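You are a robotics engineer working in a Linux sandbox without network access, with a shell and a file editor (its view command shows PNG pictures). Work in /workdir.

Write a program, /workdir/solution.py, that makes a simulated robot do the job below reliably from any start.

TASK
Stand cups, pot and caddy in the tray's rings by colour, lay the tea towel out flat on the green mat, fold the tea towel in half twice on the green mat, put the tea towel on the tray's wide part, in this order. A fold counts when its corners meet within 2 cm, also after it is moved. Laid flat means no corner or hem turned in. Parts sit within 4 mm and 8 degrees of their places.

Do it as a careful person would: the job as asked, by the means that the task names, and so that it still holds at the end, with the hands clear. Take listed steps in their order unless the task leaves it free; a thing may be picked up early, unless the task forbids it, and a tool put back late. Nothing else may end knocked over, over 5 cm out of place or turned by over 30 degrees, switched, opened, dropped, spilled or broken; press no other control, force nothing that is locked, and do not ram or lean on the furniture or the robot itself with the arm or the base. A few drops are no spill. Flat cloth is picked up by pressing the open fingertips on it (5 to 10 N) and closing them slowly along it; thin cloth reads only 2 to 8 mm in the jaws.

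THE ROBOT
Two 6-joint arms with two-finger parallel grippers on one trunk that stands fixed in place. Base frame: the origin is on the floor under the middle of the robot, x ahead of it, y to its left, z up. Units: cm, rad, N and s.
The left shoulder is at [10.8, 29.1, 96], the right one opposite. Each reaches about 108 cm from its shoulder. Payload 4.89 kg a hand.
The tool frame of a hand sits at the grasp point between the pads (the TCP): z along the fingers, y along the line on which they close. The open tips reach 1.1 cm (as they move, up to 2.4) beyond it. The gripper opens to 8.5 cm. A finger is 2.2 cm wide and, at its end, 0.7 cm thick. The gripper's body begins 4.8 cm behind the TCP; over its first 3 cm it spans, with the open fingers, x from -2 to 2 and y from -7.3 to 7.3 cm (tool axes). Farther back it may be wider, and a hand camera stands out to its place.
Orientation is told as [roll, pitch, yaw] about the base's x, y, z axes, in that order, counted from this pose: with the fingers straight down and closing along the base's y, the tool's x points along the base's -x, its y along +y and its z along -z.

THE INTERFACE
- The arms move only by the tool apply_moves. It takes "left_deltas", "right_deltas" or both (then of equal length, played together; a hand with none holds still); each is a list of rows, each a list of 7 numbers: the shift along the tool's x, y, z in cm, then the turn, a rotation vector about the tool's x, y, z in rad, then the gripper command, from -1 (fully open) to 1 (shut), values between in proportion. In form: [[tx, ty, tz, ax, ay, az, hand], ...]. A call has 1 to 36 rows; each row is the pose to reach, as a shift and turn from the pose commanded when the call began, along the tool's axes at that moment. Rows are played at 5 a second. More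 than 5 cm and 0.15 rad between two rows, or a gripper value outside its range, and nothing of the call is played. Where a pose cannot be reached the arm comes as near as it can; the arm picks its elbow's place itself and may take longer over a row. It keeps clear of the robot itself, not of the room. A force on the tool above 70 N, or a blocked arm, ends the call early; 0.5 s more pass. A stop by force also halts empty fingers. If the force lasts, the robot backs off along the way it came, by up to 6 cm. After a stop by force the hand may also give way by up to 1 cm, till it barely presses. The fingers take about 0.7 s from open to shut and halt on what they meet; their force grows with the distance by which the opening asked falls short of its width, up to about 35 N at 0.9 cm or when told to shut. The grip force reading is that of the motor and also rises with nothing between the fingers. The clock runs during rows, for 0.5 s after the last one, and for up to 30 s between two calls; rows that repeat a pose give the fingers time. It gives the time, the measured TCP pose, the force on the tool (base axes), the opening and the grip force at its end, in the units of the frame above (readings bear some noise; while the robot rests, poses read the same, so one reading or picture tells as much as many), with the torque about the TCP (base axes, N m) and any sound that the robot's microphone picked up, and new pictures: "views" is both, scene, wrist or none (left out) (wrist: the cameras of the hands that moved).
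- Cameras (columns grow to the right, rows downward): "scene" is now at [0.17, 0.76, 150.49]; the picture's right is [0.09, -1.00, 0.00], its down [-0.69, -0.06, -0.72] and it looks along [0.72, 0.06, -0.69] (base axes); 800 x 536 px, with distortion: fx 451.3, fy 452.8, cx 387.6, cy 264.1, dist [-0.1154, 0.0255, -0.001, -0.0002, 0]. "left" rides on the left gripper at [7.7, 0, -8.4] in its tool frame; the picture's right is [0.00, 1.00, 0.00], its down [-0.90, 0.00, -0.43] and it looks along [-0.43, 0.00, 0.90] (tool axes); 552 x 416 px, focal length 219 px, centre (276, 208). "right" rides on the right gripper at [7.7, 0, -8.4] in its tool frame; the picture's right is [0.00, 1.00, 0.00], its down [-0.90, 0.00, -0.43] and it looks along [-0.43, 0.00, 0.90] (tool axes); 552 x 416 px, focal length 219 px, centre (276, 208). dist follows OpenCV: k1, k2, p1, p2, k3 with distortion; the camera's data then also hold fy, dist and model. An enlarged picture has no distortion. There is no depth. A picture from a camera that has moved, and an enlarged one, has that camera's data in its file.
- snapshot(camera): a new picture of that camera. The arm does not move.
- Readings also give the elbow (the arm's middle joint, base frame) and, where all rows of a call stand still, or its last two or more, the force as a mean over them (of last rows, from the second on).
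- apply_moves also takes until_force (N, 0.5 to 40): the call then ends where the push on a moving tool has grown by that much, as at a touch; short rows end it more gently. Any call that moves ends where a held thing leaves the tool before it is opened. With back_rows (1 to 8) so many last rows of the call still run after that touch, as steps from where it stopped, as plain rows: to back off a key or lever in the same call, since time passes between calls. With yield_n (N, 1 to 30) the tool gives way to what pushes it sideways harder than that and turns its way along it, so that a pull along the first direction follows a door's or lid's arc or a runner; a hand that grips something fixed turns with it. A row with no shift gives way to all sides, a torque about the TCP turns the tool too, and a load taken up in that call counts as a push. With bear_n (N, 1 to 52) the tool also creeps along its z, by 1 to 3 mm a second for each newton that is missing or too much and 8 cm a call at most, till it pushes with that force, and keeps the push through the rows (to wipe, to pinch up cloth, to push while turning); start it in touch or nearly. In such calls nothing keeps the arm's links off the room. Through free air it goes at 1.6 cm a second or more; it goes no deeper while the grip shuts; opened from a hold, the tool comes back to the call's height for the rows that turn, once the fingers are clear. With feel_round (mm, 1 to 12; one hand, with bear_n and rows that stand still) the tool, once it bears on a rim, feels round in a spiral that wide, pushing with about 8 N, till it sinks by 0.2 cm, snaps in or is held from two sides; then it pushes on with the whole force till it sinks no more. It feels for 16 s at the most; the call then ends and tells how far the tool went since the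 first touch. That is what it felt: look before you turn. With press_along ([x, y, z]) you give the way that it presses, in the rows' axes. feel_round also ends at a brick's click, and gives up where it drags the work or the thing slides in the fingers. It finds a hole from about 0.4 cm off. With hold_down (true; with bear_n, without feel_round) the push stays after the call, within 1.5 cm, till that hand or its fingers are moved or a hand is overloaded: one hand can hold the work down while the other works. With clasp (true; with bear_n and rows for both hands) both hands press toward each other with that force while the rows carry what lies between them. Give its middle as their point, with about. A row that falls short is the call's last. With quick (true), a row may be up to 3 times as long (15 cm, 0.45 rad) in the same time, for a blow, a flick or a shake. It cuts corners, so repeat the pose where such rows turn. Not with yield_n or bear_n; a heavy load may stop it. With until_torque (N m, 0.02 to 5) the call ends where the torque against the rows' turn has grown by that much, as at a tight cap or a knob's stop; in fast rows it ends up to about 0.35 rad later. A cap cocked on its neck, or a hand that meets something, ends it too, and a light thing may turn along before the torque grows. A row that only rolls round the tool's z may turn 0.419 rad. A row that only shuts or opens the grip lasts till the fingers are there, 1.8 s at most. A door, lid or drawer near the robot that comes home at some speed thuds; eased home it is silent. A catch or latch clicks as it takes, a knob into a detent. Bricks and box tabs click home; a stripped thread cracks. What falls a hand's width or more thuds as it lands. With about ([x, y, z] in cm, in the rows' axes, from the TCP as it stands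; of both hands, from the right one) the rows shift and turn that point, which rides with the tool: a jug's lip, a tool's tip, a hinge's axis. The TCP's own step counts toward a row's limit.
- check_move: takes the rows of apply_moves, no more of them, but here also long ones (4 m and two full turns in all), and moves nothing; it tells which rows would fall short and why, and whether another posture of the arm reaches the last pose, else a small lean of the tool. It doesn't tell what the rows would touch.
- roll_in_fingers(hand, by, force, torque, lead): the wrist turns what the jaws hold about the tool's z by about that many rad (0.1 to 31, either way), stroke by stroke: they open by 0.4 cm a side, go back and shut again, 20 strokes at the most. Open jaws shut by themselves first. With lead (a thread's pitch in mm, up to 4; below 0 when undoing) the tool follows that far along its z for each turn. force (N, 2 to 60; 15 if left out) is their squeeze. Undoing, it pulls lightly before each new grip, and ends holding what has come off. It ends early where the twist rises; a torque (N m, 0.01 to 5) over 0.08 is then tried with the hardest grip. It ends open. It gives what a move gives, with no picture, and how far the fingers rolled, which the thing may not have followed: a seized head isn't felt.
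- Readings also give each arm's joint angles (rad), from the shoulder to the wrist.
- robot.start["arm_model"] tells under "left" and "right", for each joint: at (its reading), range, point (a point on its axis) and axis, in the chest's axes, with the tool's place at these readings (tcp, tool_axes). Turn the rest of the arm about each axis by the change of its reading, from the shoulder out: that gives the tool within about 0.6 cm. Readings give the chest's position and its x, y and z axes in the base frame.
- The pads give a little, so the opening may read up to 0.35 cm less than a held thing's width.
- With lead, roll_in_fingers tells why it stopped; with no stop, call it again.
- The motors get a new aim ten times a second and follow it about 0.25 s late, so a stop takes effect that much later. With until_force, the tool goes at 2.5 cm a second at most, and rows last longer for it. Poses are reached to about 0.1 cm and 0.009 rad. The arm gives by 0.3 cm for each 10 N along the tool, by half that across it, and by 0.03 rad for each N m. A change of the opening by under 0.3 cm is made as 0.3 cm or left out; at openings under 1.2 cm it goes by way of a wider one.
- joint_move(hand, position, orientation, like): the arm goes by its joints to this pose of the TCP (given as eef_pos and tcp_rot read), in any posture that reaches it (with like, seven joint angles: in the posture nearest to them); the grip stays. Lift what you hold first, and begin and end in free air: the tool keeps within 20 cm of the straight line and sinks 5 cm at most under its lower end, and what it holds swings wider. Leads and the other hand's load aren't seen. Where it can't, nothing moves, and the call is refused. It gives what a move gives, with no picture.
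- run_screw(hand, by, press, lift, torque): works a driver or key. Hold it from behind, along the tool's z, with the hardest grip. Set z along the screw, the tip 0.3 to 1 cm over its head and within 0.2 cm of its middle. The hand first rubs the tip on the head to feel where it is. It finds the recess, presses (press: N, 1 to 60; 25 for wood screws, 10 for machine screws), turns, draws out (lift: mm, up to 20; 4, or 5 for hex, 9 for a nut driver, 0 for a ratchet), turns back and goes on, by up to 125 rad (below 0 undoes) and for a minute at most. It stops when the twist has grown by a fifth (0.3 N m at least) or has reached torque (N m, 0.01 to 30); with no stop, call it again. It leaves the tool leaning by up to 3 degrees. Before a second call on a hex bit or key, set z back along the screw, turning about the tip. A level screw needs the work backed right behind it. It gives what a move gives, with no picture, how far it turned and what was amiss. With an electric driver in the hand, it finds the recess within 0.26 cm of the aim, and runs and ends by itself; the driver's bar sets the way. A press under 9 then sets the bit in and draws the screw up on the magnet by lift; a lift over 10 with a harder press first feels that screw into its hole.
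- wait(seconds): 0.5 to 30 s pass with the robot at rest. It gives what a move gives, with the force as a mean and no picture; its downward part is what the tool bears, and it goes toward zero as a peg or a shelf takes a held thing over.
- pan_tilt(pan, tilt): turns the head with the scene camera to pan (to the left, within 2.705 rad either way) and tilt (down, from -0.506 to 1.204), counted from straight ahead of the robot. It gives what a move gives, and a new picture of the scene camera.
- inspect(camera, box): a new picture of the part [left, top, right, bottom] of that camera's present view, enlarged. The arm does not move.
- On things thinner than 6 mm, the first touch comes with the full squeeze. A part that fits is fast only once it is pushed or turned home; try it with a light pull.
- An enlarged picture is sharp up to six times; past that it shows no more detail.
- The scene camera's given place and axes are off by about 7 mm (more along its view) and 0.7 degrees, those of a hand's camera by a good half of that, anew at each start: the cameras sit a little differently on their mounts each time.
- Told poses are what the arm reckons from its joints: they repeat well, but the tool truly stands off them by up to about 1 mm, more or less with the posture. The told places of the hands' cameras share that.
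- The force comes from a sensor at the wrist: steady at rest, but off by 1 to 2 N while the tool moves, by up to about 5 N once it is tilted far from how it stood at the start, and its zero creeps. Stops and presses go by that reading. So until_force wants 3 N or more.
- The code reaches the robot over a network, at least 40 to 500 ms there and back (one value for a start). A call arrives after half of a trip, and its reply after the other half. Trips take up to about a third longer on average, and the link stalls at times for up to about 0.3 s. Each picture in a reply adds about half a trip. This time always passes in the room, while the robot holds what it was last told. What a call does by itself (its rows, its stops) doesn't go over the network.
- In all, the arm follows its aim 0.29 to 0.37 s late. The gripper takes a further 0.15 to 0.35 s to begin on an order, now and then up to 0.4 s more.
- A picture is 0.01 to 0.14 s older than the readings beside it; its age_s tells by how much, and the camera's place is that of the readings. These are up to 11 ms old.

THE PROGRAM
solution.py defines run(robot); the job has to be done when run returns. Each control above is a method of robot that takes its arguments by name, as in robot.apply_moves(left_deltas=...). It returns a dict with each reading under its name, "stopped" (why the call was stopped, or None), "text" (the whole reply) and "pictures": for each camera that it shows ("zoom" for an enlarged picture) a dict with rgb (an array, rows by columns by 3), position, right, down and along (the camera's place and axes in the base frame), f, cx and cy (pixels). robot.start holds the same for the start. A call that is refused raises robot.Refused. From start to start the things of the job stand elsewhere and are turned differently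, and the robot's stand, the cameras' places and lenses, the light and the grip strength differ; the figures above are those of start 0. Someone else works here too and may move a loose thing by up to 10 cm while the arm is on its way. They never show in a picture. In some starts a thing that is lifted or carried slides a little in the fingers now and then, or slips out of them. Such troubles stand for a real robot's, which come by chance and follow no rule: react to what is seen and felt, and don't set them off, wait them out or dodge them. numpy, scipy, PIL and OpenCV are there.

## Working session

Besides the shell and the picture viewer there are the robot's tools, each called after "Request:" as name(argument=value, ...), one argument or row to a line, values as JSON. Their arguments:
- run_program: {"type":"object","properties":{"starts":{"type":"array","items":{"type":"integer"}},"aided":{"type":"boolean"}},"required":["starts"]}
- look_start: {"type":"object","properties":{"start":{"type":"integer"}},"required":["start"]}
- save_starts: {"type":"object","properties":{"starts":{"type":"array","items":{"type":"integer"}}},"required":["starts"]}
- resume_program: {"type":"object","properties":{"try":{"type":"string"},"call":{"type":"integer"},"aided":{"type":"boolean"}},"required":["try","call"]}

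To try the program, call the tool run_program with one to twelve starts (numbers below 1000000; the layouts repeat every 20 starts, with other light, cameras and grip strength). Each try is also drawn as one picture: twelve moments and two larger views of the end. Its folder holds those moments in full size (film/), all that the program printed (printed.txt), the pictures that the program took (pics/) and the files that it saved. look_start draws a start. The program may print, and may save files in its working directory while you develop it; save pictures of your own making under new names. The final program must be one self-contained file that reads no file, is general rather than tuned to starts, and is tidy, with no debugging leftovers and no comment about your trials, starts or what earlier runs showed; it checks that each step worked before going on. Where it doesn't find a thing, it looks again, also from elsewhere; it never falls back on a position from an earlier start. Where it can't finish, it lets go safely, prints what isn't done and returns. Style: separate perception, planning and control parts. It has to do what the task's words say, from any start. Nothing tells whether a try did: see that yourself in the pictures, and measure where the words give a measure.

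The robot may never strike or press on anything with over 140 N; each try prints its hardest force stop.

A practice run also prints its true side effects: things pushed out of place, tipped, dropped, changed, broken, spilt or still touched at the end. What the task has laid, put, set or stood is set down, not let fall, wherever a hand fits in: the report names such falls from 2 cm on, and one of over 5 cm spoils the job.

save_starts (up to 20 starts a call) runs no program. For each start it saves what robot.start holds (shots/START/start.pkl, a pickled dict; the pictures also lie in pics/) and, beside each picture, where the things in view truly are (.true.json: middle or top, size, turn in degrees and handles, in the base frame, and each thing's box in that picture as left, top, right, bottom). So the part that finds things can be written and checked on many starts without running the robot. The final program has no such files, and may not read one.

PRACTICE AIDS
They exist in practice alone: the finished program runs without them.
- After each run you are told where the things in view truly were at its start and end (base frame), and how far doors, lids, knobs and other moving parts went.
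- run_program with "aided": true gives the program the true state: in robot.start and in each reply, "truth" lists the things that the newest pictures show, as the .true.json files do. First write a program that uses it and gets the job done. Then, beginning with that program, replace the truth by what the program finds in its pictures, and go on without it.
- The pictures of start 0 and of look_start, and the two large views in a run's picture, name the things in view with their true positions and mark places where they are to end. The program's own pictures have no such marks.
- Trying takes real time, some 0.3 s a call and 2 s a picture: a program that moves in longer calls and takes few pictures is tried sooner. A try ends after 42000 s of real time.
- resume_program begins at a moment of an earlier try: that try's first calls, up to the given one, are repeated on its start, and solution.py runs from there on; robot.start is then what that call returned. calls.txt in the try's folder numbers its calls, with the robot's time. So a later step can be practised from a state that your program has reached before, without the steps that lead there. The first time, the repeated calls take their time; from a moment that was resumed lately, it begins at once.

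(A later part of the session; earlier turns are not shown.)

```bash
cd /workdir; cat exp/zl.py exp/z3.py; cat exp/y5.py
```

```text
# helpers for face-grip experiments
def tc3(): return np.array(TRUTH['tea towel']['own_corners'])
def snap(rig, tag, lo=None, hi=None, cam='scene'):
    c = tc3() if 'tea towel' in TRUTH else np.array([[60, -28, 72.0]])
    pts = np.array([lo, hi, (lo[0], hi[1], lo[2]), (hi[0], lo[1], hi[2])], float) if lo is not None else None
    rig.picture(cam, pts); log('SNAP', tag, tc3().tolist(), [rig.opening(h) for h in HANDS], [np.round(rig.tip(h), 1).tolist() for h in HANDS])
def level(hand, tip, opening, psi, theta=math.pi / 2):
    a = -SIDE[hand] * psi
    return Pose.placing(tip_reach(opening) * UP, np.array(tip, float), a - SIDE[hand] * math.pi / 2, theta * heading(a))
def chk(rig, paths):
    d = {h + '_deltas': [rig.row(rig.pose(h), p, 8.0) for p in ps] for h, ps in paths.items()}
    try: return rig.robot.r.check_move(**d)['text'][:400].replace('\n', ' / ')
    except rig.robot.Refused as e: return 'REFUSED ' + str(e)[:200]
def slide_half(rig, table, half, shift, inset, opening=8.0, press=5.0, pace=1.0):
    poses = {}
    for hand in HANDS:
        near, far = half.point(-1, SIDE[hand]), half.point(1, SIDE[hand]); way = unit(far - near)
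        spot = near + (inset + opening / 2) * way - SIDE[hand] * 1.8 * left_of(way)
        poses[hand] = plan_pinch(rig.arms[hand], spot, -SIDE[hand] * left_of(way), table.z + 0.2, opening)[0].pose
    rig.preset(HANDS, opening); set_fingertips_down(rig, poses, table.clear_z)
    rows = path_rows({h: [p.shifted(0.4 * UP), p.shifted(at_height(shift, 0.4))] for h, p in poses.items()}, pace)
    rig.play({h: [rig.pose(h)] * 4 + ps for h, ps in rows.items()}, bear_n=press)
    rig.rise(HANDS, table.clear_z)
_rise = Rig.rise
def rise(self, hands, z, pace=STEADY):
    for _ in range(3):
        try: return _rise(self, hands, z, pace)
        except Trouble as t:
            if 'held thing' not in str(t): raise
Rig.rise = rise
def jaw_pose(hand, lower_tip, opening, azimuth, theta):
    """pose with the lower (or, past vertical, the far) finger's inner tip edge at a place"""
    return Pose.placing(np.array([0.0, SIDE[hand] * LOW * opening / 2, tip_reach(opening)]), np.array(lower_tip, float), azimuth - SIDE[hand] * math.pi / 2, theta * heading(azimuth))
LOW = 1
if jaw_pose('left', (0, 0, 0), 8, 0, 1.5).position[2] < 0: LOW = -1
def play_jaws(rig, rows):
    """rows: {hand: [(pose, opening)]}"""
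    d = {h + '_deltas': [rig.row(rig.pose(h), p, o) for p, o in r] for h, r in rows.items()}
    rig.reply = rig.call('apply_moves', **d)
    for h, r in rows.items(): rig.asked[h] = r[-1][1]
def hem_pose(hand, place, az, pitch, opening=0.0, finger=0):
    """finger: -1 lower/far, +1 upper/near, 0 middle"""
    axes = turn([0, pitch, 0]) @ Pose(np.zeros(3), az - SIDE[hand] * math.pi / 2, math.pi / 2 * heading(az)).axes
    lean = unit(axes[:2, 2]) * math.acos(min(1.0, -axes[2, 2])); upright = turn(at_height(left_of(lean), 0.0)) @ axes
    near = -SIDE[hand] * math.pi / 2
    return Pose.placing(np.array([0.0, -finger * SIDE[hand] * LOW * opening / 2, tip_reach(opening)]), np.array(place, float), near + wrap(angle_of(-upright[:, 0]) - near), lean)
def pics(rig, tag, xe, scene=True):
    if scene: snap(rig, tag, (xe - 8, -30, 66), (xe + 26, 2, 80))
    snap(rig, tag + ' r', cam='right')
def run(robot):
    rig, table, st = _restore(robot, '026_start37'); xe = table.near_x - 3.0; Z = table.z
    rig.rise(HANDS, 84); ys = {'left': -4.6, 'right': -21.7}; az = -0.25; P0 = 0.25; O = 8.5
    def at(h, dx, z, o=O, p=P0): return hem_pose(h, (xe + dx, ys[h] + (dx > 0) * dx * math.tan(az), z), az, p, o, -1)
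    rig.preset(HANDS, O)
    rig.move({h: [at(h, -8, Z + 5, p=1.3), at(h, -6.0, Z - 2.0, p=0.8), at(h, -1.8, Z - 7.3)] for h in HANDS}, STEADY)
    rig.move({h: [at(h, 2.1, Z - 7.4), at(h, 2.1, Z - 6.2), at(h, -0.4, Z - 3.3), at(h, -2.0, Z - 1.5)] for h in HANDS}, 0.7)
    play_jaws(rig, {h: [(at(h, -2.0 - 1.2 * s, Z - 1.5 + 2.0 * s, O * (1 - s), P0 + 0.1 * s), O * (1 - s)) for s in [*np.linspace(0.1, 1, 10), 1, 1, 1]] for h in HANDS})
    pics(rig, 'shut', xe, False)
    def tp(h, x, z, p, o=0.0, f=0): return hem_pose(h, (x, ys[h], Z + z), az, p, o, f)
    c = tc3(); near = c[np.argsort(c[:, 0])[:2]]; g = rig.tip('right')[0] - near[:, 0].mean()
    xf = table.near_x + 2.0 + 14.7; x0 = xf - 29.4 + g
    rig.move({h: [tp(h, x0 + 0.4, 3.0, 0.75)] for h in HANDS}, 1.0)
    paths = {h: [rig.pose(h), rig.pose(h).shifted([0, SIDE[h] * 2.5, 0])] for h in HANDS}
    rig.play(path_rows(paths, 0.15), until_force=3.0)
    pics(rig, 'taut', xe, False)
    ys = {h: rig.tip(h)[1] - SIDE[h] * 0.25 for h in HANDS}
    c = tc3(); far = c[np.argsort(c[:, 0])[2:]]; xf = far[:, 0].mean(); xc = xf - 14.7; L = 14.7 - g
    log('g', g, 'xf', xf, ys)
    rig.move({h: [tp(h, xc - 0.58 * L, 0.58 * L, 1.0), tp(h, xc, 0.95 * L, 1.55)] for h in HANDS}, 1.5)
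    pics(rig, 'apex', xe)
    P1 = 2.15
    while not rig.arms['left'].reaches(tp('left', xf - g - 0.6, 1.9, P1), 0.7): P1 -= 0.03
    log('P1', P1)
    rig.move({h: [tp(h, xc + 0.6 * L, 0.6 * L, 1.9), tp(h, xf - g - 0.6, 1.9, P1)] for h in HANDS}, 1.2)
    pics(rig, 'down', xe)
    xt = xf - g - 0.6
    play_jaws(rig, {h: [(tp(h, xt, 2.0, P1 + (1.57 - P1) * s, o, 1), o) for s, o in ((0, 1.3), (0, 1.3), (0, 1.3), (0.1, 1.8), (0.25, 2.4), (0.45, 3.0), (0.65, 3.6), (0.85, 4.2), (1, 4.5), (1, 4.5))] for h in HANDS})
    pics(rig, 'open', xe)
    rig.move({h: [tp(h, xf - 1.8, 1.5, 1.57, 4.5, 1), tp(h, xf - 0.3, 1.1, 1.57, 4.5, 1), tp(h, xf - 0.3, 0.5, 1.57, 4.5, 1)] for h in HANDS}, 0.35); pics(rig, 'dab', xe, False)
    rig.rise(HANDS, table.clear_z)
    look_at_mat(rig, table); log('PACKET', tc3().tolist(), _spread()); snap(rig, 'end', (xe - 2, -30, 72), (xe + 26, 2, 74))
# ears, fold 2 retry, tow variants
CAP[0] = 6600; ORDER = [22, 24, 26, 29, 35, 47, 51, 53, 56, 23, 37, 32]
V = ORDER.index(START) if START in ORDER else 0
TOWS = [('long', 6.75), ('long', 8.4), ('straddle', 5.0), ('long', 6.75), ('long', 5.2), ('straddle', 8.0)]
NTOW = [0]; SNAP = [None]
log('VARIANT', V)
def tlog(tag): log('TOWEL', tag, {k: v for k, v in TRUTH['tea towel'].items() if k not in ('name', 'box', 'own_corners')})
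def tc3(): return np.array(TRUTH['tea towel']['own_corners'])

@dataclass
class Ear:
    number: int
    corner: np.ndarray
    inward: np.ndarray
    depth: float
    @property
    def tip(self): return self.corner + 2 * self.depth * self.inward

def find_ears(towel):
    outline, ears = towel.quadrangle, []
    for number, (corner, following) in enumerate(outline.sides):
        normals = np.array([heading(angle_of(following - corner) + a) for a in np.linspace(0.35, 1.22, 30)])
        depths = ((towel.outline - corner) @ normals.T).min(axis=0)
        ears.append(Ear(number, corner, normals[np.argmax(depths)], depths.max()))
    return ears

def open_outline(towel, table, leeway):
    if towel.area < 0.95 * TOWEL_AREA: return None
    outline = towel.quadrangle
    away = np.linalg.norm(towel.outline[:, None] - outline.corners, axis=2).min(axis=1) > 7.0
    lacking = max(TOWEL_WIDTH - outline.depths.min(), TOWEL_LENGTH - outline.breadths.min(), np.abs(outline.margin(towel.outline[away])).max())
    handy = (unit(outline.point(0, 1) - outline.point(0, -1))[1] > 0.94 and outline.point(0, 0)[0] < flat_middle(table)[0] + 6.0)
    return outline if lacking < leeway and handy else None

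def ear_pinch(rig, table, ear, centre, opening):
    ridge = left_of(ear.inward); far = 3.0 * (ear.number in (1, 2))
    opts = [(*plan_pinch(rig.arms[h], centre - far * ear.inward, ridge, table.z, opening, ridge), h) for h in HANDS]
    pinch, cost, hand = min(opts, key=lambda o: o[1] + 0.1 * (o[2] == 'left'))
    if pinch is None: raise Trouble('ear out of reach')
    lean = np.linalg.norm(pinch.pose.lean)
    aside = max(FINGER_HALF_WIDTH * math.cos(lean) - 0.1 / max(math.tan(lean), 1e-3), 0.0)
    pose = pinch.pose.shifted(at_height(aside * unit(pinch.pose.lean) + far * ear.inward, 0.0))
    if hand == 'left': rig.park(['right'])
    log('   ear pinch', hand, pose.position, round(pose.yaw, 2), pose.lean)
    return hand, pose

def scoop(rig, table, ear, start=0.6):
    n, d = ear.inward, ear.depth
    hand, pose = ear_pinch(rig, table, ear, ear.tip + (start - 3.5) * n, 7.0)
    rig.preset([hand], 7.0); set_fingertips_down(rig, {hand: pose}, table.clear_z)
    rig.play({hand: [rig.pose(hand)] * 7}, bear_n=2.5)
    base = rig.pose(hand)
    rig.go(hand, *[base.shifted(at_height(-s * n, h)) for s, h in ((start + 0.4, 0.22), (start + 0.4 + 0.85 * d, 0.2 + 0.8 * d), (start + 0.4 + 1.4 * d, 0.2 + 0.8 * d), (start + 0.4 + 2.1 * d, 0.05))], pace=0.3)
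    rig.rise([hand], table.clear_z)

def plough(rig, table, ear):
    n = ear.inward
    hand, pose = ear_pinch(rig, table, ear, ear.tip + 2.0 * n, 1.4)
    rig.preset([hand], 1.4); set_fingertips_down(rig, {hand: pose}, table.clear_z)
    rig.sweep_jaws([hand], min(2 * ear.depth + 3.4, 8.4), 4.0, -n)
    rig.rise([hand], table.clear_z)

def rub(rig, table, ear, off):
    n = ear.inward
    hand, pose = ear_pinch(rig, table, ear, ear.tip + (0.75 - off + 3.9) * n, 7.8)
    rig.preset([hand], 7.8); set_fingertips_down(rig, {hand: pose}, table.clear_z)
    rig.sweep_jaws([hand], max(7.8 - 2 * ear.depth - 0.7, 2.4), 4.0, -n)
    rig.picture(hand); log('   mid rub', tc3().tolist())
    rig.sweep_jaws([hand], 7.8, 4.0, -n)
    rig.rise([hand], table.clear_z)

def strip(rig, table, towel, ear):
    outline, overhang = towel.quadrangle, 1.5 * ear.depth + 2.2
    slides = {}
    for hand, corner in (('left', outline.corners[3]), ('right', outline.corners[0])):
        spot = corner + (overhang + 2.5) * AHEAD - SIDE[hand] * 3.5 * LEFTWARD
        slides[hand] = plan_stroke(rig.arms[hand], spot, (table.near_x - 2.9 - overhang - corner[0]) * AHEAD, table.z)
    slide_cloth(rig, slides, table.clear_z)
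    towel = look_at_mat(rig, table); log('   over edge', tc3().tolist())
    slide_into_place(rig, table, towel, AHEAD, 9.0)

def treat_ear(rig, table, towel, ear, count):
    c = tc3(); k = np.argmin(np.linalg.norm(c[:, :2] - ear.corner, axis=1)); top = c[k, 2] > 72.3
    near = ear.number in (0, 3)
    if top: seq = [('scoop', 0.6), ('plough', 0), ('scoop', 0.3), ('scoop', 1.0)] if V % 3 else [('plough', 0), ('scoop', 0.6), ('scoop', 0.3), ('scoop', 1.0)]
    else: seq = [('rub', 0.25), ('rub', 0.55), ('rub', -0.05)] + ([('strip', 0), ('strip', 0)] if near else [('rub', 0.85)])
    if not top and near and V % 2: seq = [('strip', 0), ('strip', 0), ('rub', 0.25), ('rub', 0.55), ('rub', -0.05)]
    if count >= len(seq): return False
    name, arg = seq[count]
    log('EAR', ear.number, 'try', count, name, arg, 'd %.2f' % ear.depth, 'n', ear.inward, 'true z', c[k, 2], 'tip err along/across', np.round([(ear.tip - c[k, :2]) @ ear.inward, (ear.tip - c[k, :2]) @ left_of(ear.inward)], 2))
    rig.picture('right', at_height(ear.tip + square_of_shifts(4.0, 8.0)[:, :2], table.z))
    if name == 'scoop': scoop(rig, table, ear, arg)
    elif name == 'plough': plough(rig, table, ear)
    elif name == 'rub': rub(rig, table, ear, arg)
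    else: strip(rig, table, towel, ear)
    return True

def lay_flat(rig, table, tea_set):
    SNAP[0] = False
    misses, ways, slides, pulls, tries = Misses(), [], [], 0, [0] * 4
    for _ in range(70):
        try:
            towel = look_at_mat(rig, table)
            outline = open_outline(towel, table, 0.9 if len(ways) < 8 else 1.3)
            if outline:
                ears = find_ears(towel); log('   depths', np.round([e.depth for e in ears], 2), tc3()[:, 2])
                done = False
                for e in ears:
                    if 0.7 < e.depth < 3.6:
                        tries[e.number] += 1
                        if treat_ear(rig, table, towel, e, tries[e.number] - 1): done = True; break
                if done: slides = [AHEAD, -AHEAD] if outline.point(0, 0)[0] < flat_middle(table)[0] else [-AHEAD, AHEAD]; continue
                if max(e.depth for e in ears) > 2.6: outline = None
            if outline and (outline.skew < 0.6 or pulls == 4):
                SNAP[0] = True; log('FLAT', tc3().tolist()); tlog('flat')
                return outline
            if outline:
                pulls += 1
                slide_cloth(rig, plan_squaring(rig.arms, outline, table.z), table.clear_z, 0.25)
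            elif towel.area < 120:
                fetch_towel(rig, table, tea_set, misses)
            elif slides and towel.area > (0.7 if len(slides) == 3 else 0.87) * TOWEL_AREA:
                slide_into_place(rig, table, towel, slides.pop(0), 6.5)
            else:
                slides, pulls, tries = [], 0, [0] * 4
                ways.append(open_further(rig, table, towel, misses, ways))
                slides = [] if ways[-1] is None else [-ways[-1], ways[-1], -ways[-1]]
            misses = Misses()
        except Trouble as trouble:
            print(f"Looking again: {trouble}.")
            free_hands(rig, table)
    raise Trouble("the towel could not be laid flat")

def snap(rig, tag):
    tips = [rig.tip(h) for h in HANDS if rig.asked[h] == 0.0] or [rig.tip('left')]
    pts = np.array([t + d for t in tips for d in ((10, 12, 3), (-10, -12, 3))] + [at_height(t + d, 72.0) for t in tips for d in ((14, 14, 0), (-18, -20, 0))])
    rig.picture('scene', pts); log('SNAP', tag, tc3().tolist(), _spread(), [rig.opening(h) for h in HANDS], [np.round(t, 1).tolist() for t in tips])
def check_folded(towel, length, width, leeway):
    if towel.area < 0.7 * length * width: raise Trouble("the towel does not lie as it was folded")
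    outline = towel.quadrangle; shorter, longer = sorted((outline.depths, outline.breadths), key=sum)
    if max(*(longer - length), *(shorter - width)) > leeway: raise Trouble("the folded towel's corners do not meet")
def lags():
    c = tc(); a, b = (c[0] - c[3])[0], (c[1] - c[2])[0]
    return np.array([a, b])
def pinch_both_layers(rig, table, towel):
    for n, share in enumerate((0.5, 0.8, 0.2)):
        (closed_end, open_end), offset = second_crease(towel); before = lags()
        pinches = plan_crease(rig.arms, (closed_end, open_end + share * offset * AHEAD), table.z, 2)
        take_cloth(rig, pinches, table.clear_z)
        rig.picture('right'); snap(rig, 'pinch2')
        log('LAG before', before, 'after', lags(), 'w', [rig.opening(h) for h in HANDS])
        if n == 2 or np.abs(lags() - before).max() < 0.9 and all(0.3 < rig.opening(hand) < 0.9 for hand in HANDS): return pinches
        smooth_out(rig, HANDS, PINCH_OPENINGS[2], table.clear_z)
        towel = look_at_mat(rig, table); log('UNDONE', tc3().tolist(), lags())
        check_folded(towel, TOWEL_WIDTH, TOWEL_LENGTH / 2, 1.6)
def close_ups(rig, hand, z, yaw_out):
    c = at_height(tc().mean(axis=0), z)
    rig.picture(hand, c + square_of_shifts(5.0, 10.0)); log('CLOSE top', tc3().tolist())
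    if yaw_out is not None:
        try:
            rig.go(hand, rig.arms[hand].viewpoint(c, 24.0, yaw_out, 0.55))
            rig.picture(hand, c + square_of_shifts(4.0, 8.0)); log('CLOSE side')
            rig.rise([hand], z + 25)
        except Trouble as t: log('no side view', t)
_f2 = fold_second
def fold_second(rig, table, towel):
    log('HALF', tc3().tolist()); tlog('half')
    r = _f2(rig, table, towel); log('PACKET', tc3().tolist(), _spread()); tlog('packet')
    close_ups(rig, 'right', table.z + 0.3, None)
    return r

def tow_onto_tray(rig, table, tea_set, packet):
    kind, opening = TOWS[(V + 3 * NTOW[0] + NTOW[0] // 2) % 6]; NTOW[0] += 1
    log('STAGE tow_onto_tray after call', rig.robot.n); log('TOWVAR', kind, opening)
    way, half = unit(packet.point(0, 1) - packet.point(0, -1)), packet.breadths.mean() / 2
    if kind == 'long':
        lead = half - 2.2; start = packet.point(0, 0) + lead * way
        pinch, _ = plan_pinch(rig.arms["left"], start, way, table.z + 0.3, opening); side = np.zeros(2)
    else:
        lead = half - opening + 0.8; start = packet.point(0, 0) + lead * way
        pinch, _ = plan_pinch(rig.arms["left"], start + opening / 2 * way, -left_of(way), table.z + 0.3, opening); side = way
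    if pinch is None: raise Trouble("the folded towel is out of reach")
    rig.park(["right"]); sight_tray(rig, table, tea_set)
    take_cloth(rig, {"left": pinch}, table.clear_z, side); rig.picture('left'); snap(rig, 'towpinch')
    into = way_into(tea_set.tray); spare = opening / 2 * into * (kind != 'long')
    poses = [pinch.at(place + spare, z, bearing - angle_of(way)).shifted(-at_height(spare, 0.0))
             for place, z, bearing in towing_track(tea_set.tray, start, angle_of(way), lead)]
    for part in (slice(None, -13), slice(-13, -6), slice(-6, None)):
        carry_cloth(rig, {"left": poses[part]}, 2.5); snap(rig, 'tow')
    smooth_out(rig, ["left"], opening, table.clear_z, into * (kind != 'long'))

_lw = look_at_wide_part
def look_at_wide_part(rig, tray):
    r = _lw(rig, tray); log('TRAY', tc3().tolist(), _spread(), tray.wide_part.centre, way_into(tray)); tlog('tray')
    close_ups(rig, 'left', tray.floor_z + 0.3, angle_of(way_into(tray)) + 0.5)
    return r
_ft = fold_onto_tray
def fold_onto_tray(rig, table, ts):
    while True:
        try: _ft(rig, table, ts); log('CYCLE DONE', _spread())
        except Trouble as t: log('CYCLE FAILED', t)
        if _time.time() - _T0 > CAP[0] - 2300: return
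```

```bash
cd /workdir; for d in runs/026_start*; do echo "== $d"; grep -E "EAR|FLAT|depths|CYCLE|PRINT" $d/log.txt | cut -c1-150 | head -40; done | head -330
```

```text
== runs/026_start22
   depths [0.19 0.34 0.35 0.47] [72.4 73.3 72.4 72.1]
   depths [0.33 0.31 0.4  0.37] [72.4 73.4 72.4 72.1]
FLAT [[91.7, -37.8, 72.4], [63.3, -37.5, 73.4], [63.0, 5.5, 72.4], [92.3, 5.2, 72.1]]
PRINT Beginning anew with the towel: the fingers did not catch the towel.
PRINT Looking again: the fingers did not catch the towel.
   depths [0.37 0.21 0.33 0.33] [72.2 73.3 72.6 72.1]
FLAT [[91.9, -37.1, 72.2], [63.0, -36.4, 73.3], [62.9, 6.5, 72.6], [92.2, 6.2, 72.1]]
CYCLE DONE SPREAD [1.3 1.3 0.6 2.8 1.8 1.5]
PRINT Looking again: the left arm fell short of a pose.
PRINT Looking again: the left arm fell short of a pose.
   depths [0.44 0.5  0.55 0.58] [72.1 72.1 72.1 72.1]
   depths [0.33 0.36 0.21 0.6 ] [72.1 72.1 72.1 72.1]
   depths [0.25 0.32 0.27 0.63] [72.1 72.1 72.1 72.1]
FLAT [[89.7, 6.0, 72.1], [61.2, 5.2, 72.1], [61.7, -38.4, 72.1], [90.9, -37.3, 72.1]]
PRINT Beginning anew with the towel: the folded towel's corners do not meet.
PRINT Looking again: the left arm fell short of a pose.
   depths [0.43 2.45 0.6  1.2 ] [72.1 72.1 72.1 72.1]
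EAR 1 try 0 rub 0.25 d 2.45 n [-0.74  0.67] true z 72.1 tip err along/across [-0.37  0.35]
   depths [0.43 2.58 0.44 1.2 ] [72.1 72.1 72.1 72.1]
EAR 1 try 1 rub 0.55 d 2.58 n [-0.73  0.68] true z 72.1 tip err along/across [-0.25  0.4 ]
   depths [0.38 2.51 0.41 1.19] [72.1 72.1 72.1 72.1]
EAR 1 try 2 rub -0.05 d 2.51 n [-0.77  0.64] true z 72.1 tip err along/across [-0.36  0.38]
   depths [0.34 2.54 0.46 1.19] [72.1 72.1 72.1 72.1]
EAR 1 try 3 rub 0.85 d 2.54 n [-0.76  0.64] true z 72.1 tip err along/across [-0.38  0.42]
   depths [0.45 2.74 0.48 1.17] [72.1 72.1 72.1 72.1]
EAR 3 try 0 rub 0.25 d 1.17 n [ 0.81 -0.59] true z 72.1 tip err along/across [0.19 0.66]
   depths [0.48 2.78 0.7  1.32] [72.1 72.1 72.1 72.1]
EAR 2 try 0 rub 0.25 d 0.70 n [-0.75 -0.67] true z 72.1 tip err along/across [ 0.65 -0.04]
   depths [0.41 2.85 0.97 1.33] [72.1 72.1 72.1 72.1]
EAR 2 try 1 rub 0.55 d 0.97 n [-0.81 -0.59] true z 72.1 tip err along/across [0.96 0.02]
   depths [0.45 2.95 1.28 1.31] [72.1 72.1 72.1 72.1]
EAR 2 try 2 rub -0.05 d 1.28 n [-0.89 -0.46] true z 72.1 tip err along/across [1.22 0.02]
   depths [0.42 2.5  0.36 1.3 ] [72.1 72.1 72.1 72.1]
EAR 3 try 1 rub 0.55 d 1.30 n [ 0.79 -0.62] true z 72.1 tip err along/across [0.4  0.53]
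   depths [0.43 2.54 0.45 1.84] [72.2 72.1 72.1 72.1]
EAR 3 try 2 rub -0.05 d 1.84 n [ 0.72 -0.69] true z 72.1 tip err along/across [ 0.94 -0.06]
   depths [0.4  2.55 0.49 1.39] [72.1 72.1 72.1 72.1]
EAR 3 try 3 strip 0 d 1.39 n [ 0.69 -0.72] true z 72.1 tip err along/across [ 0.4  -0.18]
   depths [0.54 2.5  0.36 0.61] [72.1 72.1 72.1 72.1]
   depths [0.47 2.62 0.28 0.53] [72.2 72.1 72.1 72.1]
== runs/026_start23
   depths [0.28 1.54 0.43 0.32] [72.1 72.1 72.1 72.2]
EAR 1 try 0 rub 0.25 d 1.54 n [-0.67  0.74] true z 72.1 tip err along/across [-0.72 -0.36]
   depths [0.39 2.   0.52 0.35] [72.1 72.1 72.1 72.2]
EAR 1 try 1 rub 0.55 d 2.00 n [-0.74  0.68] true z 72.1 tip err along/across [-0.34 -0.31]
   depths [0.46 2.21 0.5  0.4 ] [72.1 72.1 72.1 72.2]
EAR 1 try 2 rub -0.05 d 2.21 n [-0.74  0.67] true z 72.1 tip err along/across [-0.1  -0.77]
   depths [0.43 1.81 0.39 0.46] [72.1 72.1 72.1 72.2]
EAR 1 try 3 rub 0.85 d 1.81 n [-0.69  0.73] true z 72.1 tip err along/across [-0.6  -0.45]
   depths [0.24 1.99 0.43 0.32] [72.1 72.1 72.1 72.2]
   depths [0.22 2.04 0.39 0.36] [72.1 72.2 72.1 72.2]
FLAT [[56.4, -36.7, 72.1], [82.5, -33.5, 72.2], [85.7, 6.8, 72.1], [56.2, 6.9, 72.2]]
PRINT Beginning anew with the towel: the folded towel's corners do not meet.
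PRINT Looking again: the left arm fell short of a pose.
PRINT Looking again: the left arm fell short of a pose.
   depths [0.59 2.14 0.44 1.5 ] [72.6 72.1 72.1 75.4]
EAR 1 try 0 plough 0 d 2.14 n [-0.49  0.87] true z 75.4 tip err along/across [-0.83 -1.02]
   depths [ 0.33 -0.28  0.08  1.44] [72.6 72.1 72.1 72.9]
EAR 3 try 0 strip 0 d 1.44 n [ 0.76 -0.65] true z 72.1 tip err along/across [0.35 0.1 ]
   depths [ 0.34 -0.14  0.12  0.4 ] [72.5 72.1 72.1 72.8]
   depths [ 0.44 -0.06  0.12  0.36] [72.5 72.1 72.1 72.8]
FLAT [[85.9, 1.5, 72.5], [56.7, 1.9, 72.1], [56.2, -41.3, 72.1], [85.5, -41.6, 72.8]]
PRINT Beginning anew with the towel: the folded towel's corners do not meet.
PRINT Looking again: stopped in row 21 (left hand): the held thing left the tool; the commanded pose is now the measured one.
   depths [2.27 0.89 0.19 0.41] [73.6 72.6 73.  72.1]
EAR 0 try 0 plough 0 d 2.27 n [0.74 0.67] true z 72.6 tip err along/across [ 0.46 -0.05]
   depths [1.41 0.64 0.19 0.41] [73.6 73.9 72.9 72.1]
EAR 0 try 1 scoop 0.6 d 1.41 n [0.77 0.64] true z 73.9 tip err along/across [ 0.35 -0.32]
   depths [1.23 0.67 0.21 0.38] [73.6 74.2 72.9 72.1]
EAR 0 try 2 scoop 0.3 d 1.23 n [0.81 0.59] true z 74.2 tip err along/across [ 0.43 -0.47]
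   depths [1.23 0.7  0.22 0.4 ] [73.6 74.2 72.9 72.1]
EAR 0 try 3 scoop 1.0 d 1.23 n [0.81 0.59] true z 74.2 tip err along/across [ 0.42 -0.48]
   depths [1.47 0.29 0.24 0.4 ] [73.6 74.3 72.9 72.1]
   depths [1.18 0.13 0.06 0.35] [73.5 74.2 73.1 72.1]
FLAT [[82.5, -41.8, 73.5], [54.9, -39.8, 74.2], [56.4, 2.3, 73.1], [85.3, 0.1, 72.1]]
PRINT Beginning anew with the towel: the folded towel's corners do not meet.
    try: _ft(rig, table, ts); log('CYCLE DONE', _spread())
== runs/026_start24
PRINT Looking again: the cup is not between the fingers.
   depths [0.44 0.26 0.28 0.28] [72.1 72.1 72.1 72.3]
   depths [0.42 0.3  0.26 0.28] [72.1 72.1 72.1 72.3]
FLAT [[66.8, -36.7, 72.1], [95.8, -36.4, 72.1], [95.8, 6.8, 72.1], [66.4, 6.5, 72.3]]
PRINT Beginning anew with the towel: the left arm fell short of a pose.
PRINT Looking again: the fingers did not catch the towel.
   depths [ 0.34 -0.13  0.07  0.46] [72.1 72.4 72.8 72.1]
   depths [ 0.29 -0.23  0.07  0.41] [72.1 72.3 72.8 72.1]
FLAT [[101.1, -33.7, 72.1], [72.2, -37.8, 72.3], [66.1, 5.1, 72.8], [95.3, 9.0, 72.1]]
PRINT Beginning anew with the towel: the left arm fell short of a pose.
PRINT Looking again: the towel offers no two corners to slide it by.
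   depths [ 1.03  0.13 -0.08  0.4 ] [72.1 73.  72.7 72.1]
EAR 0 try 0 scoop 0.6 d 1.03 n [0.75 0.66] true z 73.0 tip err along/across [ 0.33 -0.2 ]
   depths [ 0.41  0.11 -0.06  0.32] [72.1 73.2 72.7 72.1]
FLAT [[94.8, -37.8, 72.1], [65.8, -37.0, 73.2], [66.3, 5.4, 72.7], [95.5, 5.0, 72.1]]
CYCLE DONE SPREAD [6.9 8.2 0.9 0.5 7.3 7.7]
PRINT Looking again: the fingers did not catch the towel.
PRINT Looking again: stopped in row 17 (right hand): the held thing left the tool; the commanded pose is now the measured one.
   depths [0.31 0.5  2.74 0.31] [72.3 72.1 72.1 72.1]
EAR 2 try 0 rub 0.25 d 2.74 n [-0.81 -0.58] true z 72.1 tip err along/across [ 1.76 -0.76]
   depths [0.33 0.37 2.59 0.45] [72.2 72.1 72.1 72.1]
EAR 2 try 1 rub 0.55 d 2.59 n [-0.78 -0.62] true z 72.1 tip err along/across [ 1.47 -0.96]
   depths [0.32 0.37 2.7  0.38] [72.3 72.1 72.1 72.1]
EAR 2 try 2 rub -0.05 d 2.70 n [-0.82 -0.57] true z 72.1 tip err along/across [ 1.6 -1.1]
   depths [0.22 0.59 2.97 0.35] [72.2 72.1 72.1 72.1]
EAR 2 try 3 rub 0.85 d 2.97 n [-0.69 -0.72] true z 72.1 tip err along/across [ 1.7  -0.87]
   depths [0.25 0.57 3.17 0.21] [72.3 72.1 72.1 72.1]
   depths [0.17 0.66 3.02 0.25] [72.2 72.1 72.1 72.1]
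   depths [0.4  0.74 3.06 0.33] [72.1 72.1 72.1 72.1]
EAR 1 try 0 rub 0.25 d 0.74 n [-0.94  0.34] true z 72.1 tip err along/across [ 0.79 -0.23]
   depths [0.51 0.96 3.13 0.4 ] [72.1 72.1 72.1 72.1]
EAR 1 try 1 rub 0.55 d 0.96 n [-0.92  0.4 ] true z 72.1 tip err along/across [ 1.14 -0.22]
   depths [0.55 1.08 3.1  0.37] [72.1 72.1 72.1 72.1]
EAR 1 try 2 rub -0.05 d 1.08 n [-0.94  0.34] true z 72.1 tip err along/across [ 1.24 -0.26]
   depths [0.6  1.25 3.12 0.39] [72.1 72.1 72.1 72.1]
EAR 1 try 3 rub 0.85 d 1.25 n [-0.97  0.25] true z 72.1 tip err along/across [ 1.33 -0.44]
   depths [0.48 1.42 3.14 0.43] [72.1 72.1 72.1 72.1]
EAR 2 try 0 rub 0.25 d 3.14 n [-0.7  -0.72] true z 72.1 tip err along/across [ 2.07 -0.49]
   depths [0.51 1.63 3.08 0.56] [72.1 72.1 72.1 72.1]
EAR 2 try 1 rub 0.55 d 3.08 n [-0.65 -0.76] true z 72.1 tip err along/across [1.92 0.85]
== runs/026_start26
PRINT Looking again: the cup is not between the fingers.
   depths [0.38 0.24 0.39 0.4 ] [72.1 73.1 72.2 72.1]
   depths [0.6  0.08 0.41 0.3 ] [72.1 73.7 72.2 72.1]
FLAT [[91.8, -43.1, 72.1], [63.1, -42.1, 73.7], [62.8, 0.8, 72.2], [92.3, 0.4, 72.1]]
PRINT Beginning anew with the towel: the folded towel's corners do not meet.
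PRINT Looking again: the towel slipped out of the fingers.
   depths [0.37 0.47 0.53 0.18] [72.1 72.3 72.3 72.1]
   depths [0.37 0.43 0.46 0.22] [72.1 72.2 72.3 72.1]
FLAT [[89.8, -41.0, 72.1], [61.0, -40.8, 72.2], [60.8, 2.4, 72.3], [90.2, 2.0, 72.1]]
CYCLE DONE SPREAD [0.5 0.4 2.4 2.6 2.1 2.9]
PRINT Looking again: the left arm fell short of a pose.
PRINT Looking again: the left arm fell short of a pose.
PRINT Looking again: the left arm fell short of a pose.
PRINT Looking again: the towel slipped out of the fingers.
   depths [0.26 0.51 0.62 0.24] [72.3 72.5 72.1 72.1]
   depths [0.31 0.38 0.64 0.24] [72.2 72.6 72.1 72.1]
FLAT [[89.6, -41.5, 72.2], [60.8, -40.7, 72.6], [61.1, 2.5, 72.1], [90.3, 1.4, 72.1]]
CYCLE DONE SPREAD [3.  2.  0.3 2.3 1.7 3. ]
PRINT Done.
== runs/026_start29
PRINT Looking again: stopped in row 6 (left hand): the held thing left the tool; the commanded pose is now the measured one.
PRINT Looking again: the cup is not between the fingers.
PRINT Looking again: stopped in row 6 (left hand): the held thing left the tool; the commanded pose is now the measured one.
PRINT Looking again: no cup was found within reach.
PRINT Looking again: no cup was found within reach.
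PRINT Looking again: no cup was found within reach.
PRINT Looking again: no cup was found within reach.
PRINT Looking again: no cup was found within reach.
PRINT Looking again: no cup was found within reach.
PRINT Looking again: no cup was found within reach.
PRINT Stopped: not all of the cups, pot and caddy could be stood in their rings. Not done: stand cups, pot and caddy in their rings; spread the towel,
== runs/026_start32
PRINT Looking again: the pot is no longer where it was.
   depths [0.41 0.23 0.51 0.38] [72.1 72.1 72.1 72.1]
   depths [0.4  0.31 0.38 0.35] [72.1 72.1 72.1 72.1]
FLAT [[61.1, -37.6, 72.1], [90.3, -37.0, 72.1], [89.6, 6.4, 72.1], [60.4, 5.9, 72.1]]
PRINT Beginning anew with the towel: the folded towel's corners do not meet.
PRINT Looking again: the fingers did not catch the towel.
   depths [ 0.46 -0.11  0.24  0.52] [72.2 72.1 72.2 72.1]
FLAT [[62.0, -33.6, 72.2], [91.3, -33.7, 72.1], [91.3, 9.7, 72.2], [62.0, 9.7, 72.1]]
CYCLE DONE SPREAD [1.4 2.  1.1 1.6 3.  0.4]
PRINT Looking again: the fingers did not catch the towel.
   depths [ 0.25 -0.05  0.64  3.18] [72.1 72.3 72.1 72.7]
EAR 3 try 0 strip 0 d 3.18 n [ 0.73 -0.68] true z 72.3 tip err along/across [-0.13 -0.24]
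   depths [ 0.31 -0.07  0.26  0.34] [72.1 72.1 72.1 72.7]
FLAT [[89.4, 5.9, 72.1], [60.1, 5.5, 72.1], [60.4, -37.6, 72.1], [89.9, -36.8, 72.7]]
PRINT Beginning anew with the towel: the folded towel's corners do not meet.
PRINT Looking again: the fingers did not catch the towel.
   depths [0.49 2.15 0.32 1.46] [72.9 72.4 72.1 73.6]
EAR 1 try 0 scoop 0.6 d 2.15 n [-0.82  0.57] true z 72.4 tip err along/across [-1.08  1.15]
   depths [0.32 2.34 0.36 1.47] [72.9 72.2 72.1 73.5]
EAR 1 try 1 rub 0.55 d 2.34 n [-0.81  0.58] true z 72.2 tip err along/across [-1.16  0.75]
   depths [0.43 3.2  0.45 1.48] [72.9 72.5 72.1 73.5]
EAR 1 try 2 scoop 0.3 d 3.20 n [-0.73  0.68] true z 72.5 tip err along/across [ 0.14 -0.54]
   depths [0.19 2.64 0.22 1.13] [72.8 72.4 72.1 72.7]
EAR 1 try 0 scoop 0.6 d 2.64 n [-0.71  0.7 ] true z 72.4 tip err along/across [-0.26  0.27]
   depths [0.22 2.57 0.23 1.13] [72.8 72.4 72.1 72.7]
EAR 1 try 1 plough 0 d 2.57 n [-0.73  0.68] true z 72.4 tip err along/across [-0.33  0.53]
   depths [0.29 2.61 0.26 1.12] [72.7 72.4 72.1 72.8]
EAR 1 try 2 scoop 0.3 d 2.61 n [-0.71  0.7 ] true z 72.4 tip err along/across [-0.33  0.1 ]
   depths [0.27 2.57 0.22 1.12] [72.7 72.3 72.1 72.8]
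EAR 1 try 3 rub 0.85 d 2.57 n [-0.73  0.68] true z 72.3 tip err along/across [-0.43  0.28]
   depths [0.84 3.33 0.37 1.1 ] [72.7 72.5 72.1 72.8]
EAR 0 try 0 scoop 0.6 d 0.84 n [0.35 0.94] true z 72.7 tip err along/across [ 1.23 -0.08]
   depths [0.59 3.3  0.36 1.1 ] [72.6 72.5 72.1 72.8]
EAR 3 try 0 scoop 0.6 d 1.10 n [ 0.88 -0.47] true z 72.8 tip err along/across [0.48 0.63]
   depths [0.49 3.25 0.35 1.02] [72.6 72.5 72.1 72.7]
EAR 3 try 1 plough 0 d 1.02 n [ 0.86 -0.51] true z 72.7 tip err along/across [0.31 0.51]
   depths [0.26 3.26 0.34 0.25] [72.5 72.4 72.1 72.9]
   depths [0.18 3.35 0.2  0.39] [72.6 72.4 72.1 72.9]
    try: _ft(rig, table, ts); log('CYCLE DONE', _spread())
== runs/026_start35
PRINT Looking again: the cup is not between the fingers.
   depths [0.17 0.26 0.52 0.24] [72.4 72.1 72.1 72.1]
   depths [0.11 0.37 0.38 0.33] [72.4 72.1 72.1 72.1]
   depths [0.1  0.35 0.46 0.35] [72.4 72.1 72.1 72.1]
FLAT [[62.0, -48.0, 72.4], [91.3, -47.8, 72.1], [91.2, -4.3, 72.1], [61.8, -4.6, 72.1]]
PRINT Beginning anew with the towel: the folded towel's corners do not meet.
PRINT Looking again: stopped in row 4 (left hand): the held thing left the tool; the commanded pose is now the measured one.
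PRINT Looking again: the left arm fell short of a pose.
   depths [0.28 0.5  0.12 0.17] [72.1 72.8 72.1 72.1]
FLAT [[90.5, -46.7, 72.1], [61.7, -46.7, 72.8], [61.4, -3.3, 72.1], [90.6, -3.7, 72.1]]
PRINT Beginning anew with the towel: the folded towel's corners do not meet.
   depths [1.   0.11 0.49 0.17] [72.8 73.3 72.1 72.1]
EAR 0 try 0 scoop 0.6 d 1.00 n [0.77 0.64] true z 73.3 tip err along/across [-0.06 -0.06]
   depths [0.52 0.04 0.49 0.12] [72.8 73.7 72.1 72.1]
   depths [0.53 0.05 0.51 0.22] [72.7 73.7 72.1 72.1]
FLAT [[89.5, -46.6, 72.7], [61.2, -46.1, 73.7], [60.9, -3.1, 72.1], [90.3, -4.2, 72.1]]
PRINT Beginning anew with the towel: the folded towel's corners do not meet.
PRINT Looking again: the fingers did not catch the towel.
PRINT Looking again: stopped in row 10 (left hand): the held thing left the tool; the commanded pose is now the measured one.
PRINT Looking again: the fingers did not catch the towel.
    try: _ft(rig, table, ts); log('CYCLE DONE', _spread())
== runs/026_start37
   depths [0.48 0.54 0.3  0.62] [72.1 72.1 72.1 72.1]
   depths [0.41 0.46 0.2  0.42] [72.1 72.1 72.1 72.3]
FLAT [[61.8, -47.1, 72.1], [90.7, -47.5, 72.1], [91.3, -4.0, 72.1], [61.8, -4.3, 72.3]]
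PRINT Beginning anew with the towel: the folded towel's corners do not meet.
PRINT Looking again: stopped in row 14 (left hand): the held thing left the tool; the commanded pose is now the measured one.
PRINT Looking again: the towel slipped out of the fingers.
PRINT Looking again: stopped in row 4 (left hand): the held thing left the tool; the commanded pose is now the measured one.
   depths [2.93 0.19 0.46 0.28] [72.1 72.1 73.1 73.5]
EAR 0 try 0 scoop 0.6 d 2.93 n [0.77 0.64] true z 73.5 tip err along/across [-0.08 -0.38]
   depths [1.92 0.1  0.39 0.29] [72.1 72.1 73.2 75. ]
EAR 0 try 1 plough 0 d 1.92 n [0.85 0.52] true z 75.0 tip err along/across [ 1.18 -0.58]
   depths [0.22 0.15 0.52 0.26] [72.1 72.1 73.  72.6]
   depths [3.04 0.17 0.45 0.23] [72.1 72.1 73.  75.2]
EAR 0 try 0 scoop 0.6 d 3.04 n [0.72 0.69] true z 75.2 tip err along/across [1.42 0.09]
   depths [0.26 0.16 0.46 0.2 ] [72.1 72.2 73.  73.5]
FLAT [[61.1, -5.6, 72.1], [90.3, -6.7, 72.2], [89.2, -49.6, 73.0], [60.4, -48.7, 73.5]]
PRINT Beginning anew with the towel: the folded towel's corners do not meet.
   depths [0.55 0.57 1.41 0.18] [72.1 73.2 72.1 72.7]
EAR 2 try 0 scoop 0.6 d 1.41 n [-0.58 -0.82] true z 72.7 tip err along/across [ 0.95 -0.16]
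   depths [0.63 0.47 1.37 0.18] [72.1 73.2 72.2 72.1]
EAR 2 try 1 rub 0.55 d 1.37 n [-0.55 -0.84] true z 72.1 tip err along/across [ 1.13 -0.2 ]
   depths [0.65 0.49 1.58 0.17] [72.1 73.2 72.3 72.3]
EAR 2 try 2 rub -0.05 d 1.58 n [-0.58 -0.82] true z 72.3 tip err along/across [ 1.33 -0.21]
   depths [0.64 0.46 1.49 0.26] [72.1 73.2 72.3 72.4]
EAR 2 try 3 scoop 1.0 d 1.49 n [-0.65 -0.76] true z 72.4 tip err along/across [ 1.26 -0.16]
   depths [0.71 0.39 1.54 0.24] [72.1 73.2 72.2 72.3]
EAR 0 try 0 scoop 0.6 d 0.71 n [0.8 0.6] true z 73.2 tip err along/across [ 0.66 -0.18]
   depths [0.4  0.45 1.6  0.16] [72.1 72.9 72.2 72.3]
   depths [0.43 0.39 1.14 0.12] [72.1 73.  72.1 72.4]
FLAT [[92.0, -43.9, 72.1], [63.3, -42.7, 73.0], [64.0, 0.2, 72.1], [93.0, -1.9, 72.4]]
PRINT Beginning anew with the towel: the folded towel's corners do not meet.
   depths [0.19 0.29 0.15 0.14] [72.1 72.9 72.1 72.5]
   depths [0.23 0.3  0.09 0.29] [72.1 73.  72.1 72.3]
FLAT [[60.4, -4.9, 72.1], [89.5, -5.9, 73.0], [88.5, -49.0, 72.1], [59.6, -47.9, 72.3]]
PRINT Beginning anew with the towel: the folded towel's corners do not meet.
CYCLE FAILED the towel could not be folded and put on the tray
PRINT Done.
== runs/026_start47
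PRINT Looking again: stopped in row 5 (left hand): the held thing left the tool; the commanded pose is now the measured one.
   depths [0.46 0.05 0.4  1.17] [72.1 72.1 72.1 72.3]
EAR 3 try 0 strip 0 d 1.17 n [ 0.74 -0.68] true z 72.1 tip err along/across [-0.03 -0.15]
   depths [0.51 0.03 0.26 0.4 ] [72.1 72.1 72.1 72.3]
   depths [0.44 0.12 0.41 0.46] [72.1 72.1 72.1 72.3]
FLAT [[91.2, 2.0, 72.1], [61.9, 2.3, 72.1], [61.9, -41.2, 72.1], [91.4, -40.9, 72.3]]
PRINT Beginning anew with the towel: the folded towel's corners do not meet.
   depths [0.58 0.39 0.56 1.24] [73.7 73.1 72.3 73.6]
EAR 3 try 0 scoop 0.6 d 1.24 n [ 0.8 -0.6] true z 73.7 tip err along/across [-0.34 -0.27]
   depths [0.62 0.46 0.79 0.8 ] [74.1 73.1 72.3 73.6]
EAR 2 try 0 scoop 0.6 d 0.79 n [-0.83 -0.55] true z 73.1 tip err along/across [ 0.41 -0.58]
   depths [0.6  0.29 0.29 0.87] [74.1 72.9 72.3 73.6]
EAR 3 try 1 plough 0 d 0.87 n [ 0.78 -0.62] true z 74.1 tip err along/across [-0.02 -0.01]
   depths [0.73 0.24 0.11 0.67] [74.  72.9 72.1 73.7]
EAR 0 try 0 scoop 0.6 d 0.73 n [0.75 0.66] true z 73.7 tip err along/across [ 0.28 -0.22]
   depths [0.57 0.26 0.16 0.71] [74.  72.9 72.1 73.6]
EAR 3 try 2 scoop 0.3 d 0.71 n [ 0.85 -0.53] true z 74.0 tip err along/across [-0.02 -0.02]
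   depths [0.57 0.26 0.15 0.57] [74.  72.9 72.1 73.6]
   depths [0.63 0.17 0.22 0.67] [74.  72.9 72.1 73.6]
   depths [0.6  0.22 0.32 0.63] [74.  72.9 72.1 73.6]
FLAT [[66.0, 3.6, 74.0], [94.3, 3.9, 72.9], [94.8, -39.1, 72.1], [66.3, -38.6, 73.6]]
PRINT Beginning anew with the towel: the folded towel's corners do not meet.
PRINT Looking again: the fingers did not catch the towel.
   depths [0.56 0.25 0.59 0.43] [72.7 73.4 72.1 73.2]
   depths [0.64 0.18 0.58 0.37] [72.7 73.5 72.1 73.2]
FLAT [[92.0, -42.2, 72.7], [63.5, -42.0, 73.5], [63.0, 0.9, 72.1], [91.3, 0.2, 73.2]]
PRINT Beginning anew with the towel: the folded towel's corners do not meet.
PRINT Looking again: the fingers did not catch the towel.
    try: _ft(rig, table, ts); log('CYCLE DONE', _spread())
== runs/026_start51
PRINT Looking again: the cup is no longer where it was.
   depths [0.38 0.96 0.3  0.53] [72.1 72.1 72.3 72.2]
EAR 1 try 0 rub 0.25 d 0.96 n [-0.7   0.71] true z 72.1 tip err along/across [-0.17  0.01]
   depths [0.35 1.16 0.28 0.56] [72.1 72.1 72.3 72.2]
EAR 1 try 1 rub 0.55 d 1.16 n [-0.78  0.63] true z 72.1 tip err along/across [0.12 0.13]
   depths [0.42 1.49 0.34 0.6 ] [72.1 72.1 72.3 72.2]
EAR 1 try 2 rub -0.05 d 1.49 n [-0.74  0.67] true z 72.1 tip err along/across [ 0.53 -0.18]
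   depths [0.48 1.61 0.27 0.6 ] [72.1 72.1 72.3 72.2]
EAR 1 try 3 rub 0.85 d 1.61 n [-0.78  0.62] true z 72.1 tip err along/across [ 0.6  -0.37]
   depths [0.5  1.69 0.3  0.64] [72.1 72.1 72.3 72.2]
   depths [0.43 1.51 0.16 0.49] [72.1 72.1 72.4 72.2]
FLAT [[59.6, -35.0, 72.1], [86.3, -32.7, 72.1], [87.5, 9.2, 72.4], [58.0, 8.0, 72.2]]
PRINT Beginning anew with the towel: the folded towel's corners do not meet.
PRINT Looking again: stopped in row 5 (left hand): the held thing left the tool; the commanded pose is now the measured one.
   depths [1.02 1.39 0.43 0.71] [72.1 72.1 72.1 72.3]
EAR 0 try 0 rub 0.25 d 1.02 n [0.79 0.62] true z 72.1 tip err along/across [1.52 0.26]
   depths [0.38 1.38 0.32 0.65] [72.1 72.1 72.1 72.3]
EAR 1 try 0 rub 0.25 d 1.38 n [-0.68  0.73] true z 72.1 tip err along/across [ 0.4  -0.34]
   depths [0.51 1.64 0.33 0.64] [72.1 72.1 72.1 72.3]
EAR 1 try 1 rub 0.55 d 1.64 n [-0.68  0.73] true z 72.1 tip err along/across [ 0.57 -0.73]
   depths [0.6  1.67 0.43 0.69] [72.1 72.1 72.1 72.3]
EAR 1 try 2 rub -0.05 d 1.67 n [-0.73  0.69] true z 72.1 tip err along/across [ 0.7  -0.69]
   depths [0.65 1.18 0.41 0.69] [72.1 72.1 72.1 72.3]
EAR 1 try 3 rub 0.85 d 1.18 n [-0.87  0.49] true z 72.1 tip err along/across [ 1.26 -0.14]
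   depths [0.38 0.76 0.3  0.62] [72.1 72.1 72.1 72.3]
   depths [0.31 0.78 0.35 0.69] [72.1 72.1 72.1 72.3]
FLAT [[59.5, -38.2, 72.1], [88.3, -37.0, 72.1], [88.3, 5.6, 72.1], [58.9, 4.8, 72.3]]
PRINT Beginning anew with the towel: the folded towel's corners do not meet.
   depths [0.45 3.56 0.14 0.61] [72.1 72.4 72.5 72.3]
EAR 1 try 0 plough 0 d 3.56 n [-0.76  0.65] true z 72.4 tip err along/across [0.12 0.93]
   depths [0.57 3.21 0.45 0.68] [72.1 72.9 72.2 72.3]
EAR 1 try 0 plough 0 d 3.21 n [-0.82  0.57] true z 72.9 tip err along/across [1.15 1.05]
   depths [0.47 2.96 0.3  0.61] [72.3 72.6 72.1 72.5]
EAR 1 try 0 plough 0 d 2.96 n [-0.83  0.56] true z 72.6 tip err along/across [1.36 0.72]
   depths [0.42 3.11 0.38 0.66] [72.4 72.6 72.1 72.5]
EAR 1 try 1 scoop 0.6 d 3.11 n [-0.81  0.59] true z 72.6 tip err along/across [1.6  0.33]
   depths [0.41 3.13 0.4  0.58] [72.4 72.6 72.1 72.5]
EAR 1 try 2 scoop 0.3 d 3.13 n [-0.84  0.54] true z 72.6 tip err along/across [1.56 0.57]
   depths [0.43 3.13 0.41 0.58] [72.4 72.6 72.1 72.5]
EAR 1 try 3 scoop 1.0 d 3.13 n [-0.83  0.56] true z 72.6 tip err along/across [1.5  0.43]
== runs/026_start53
PRINT Looking again: the cup is no longer where it was.
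   depths [0.26 0.41 0.25 0.51] [72.1 72.1 72.1 72.1]
   depths [0.25 0.39 0.25 0.23] [72.1 72.1 72.1 72.2]
FLAT [[62.8, -35.0, 72.1], [92.1, -34.7, 72.1], [91.8, 8.8, 72.1], [62.2, 8.0, 72.2]]
PRINT Beginning anew with the towel: the folded towel's corners do not meet.
   depths [0.36 0.43 0.39 0.24] [72.1 73.6 73.3 72.1]
   depths [0.55 0.36 0.27 0.28] [72.1 73.6 73.2 72.1]
```

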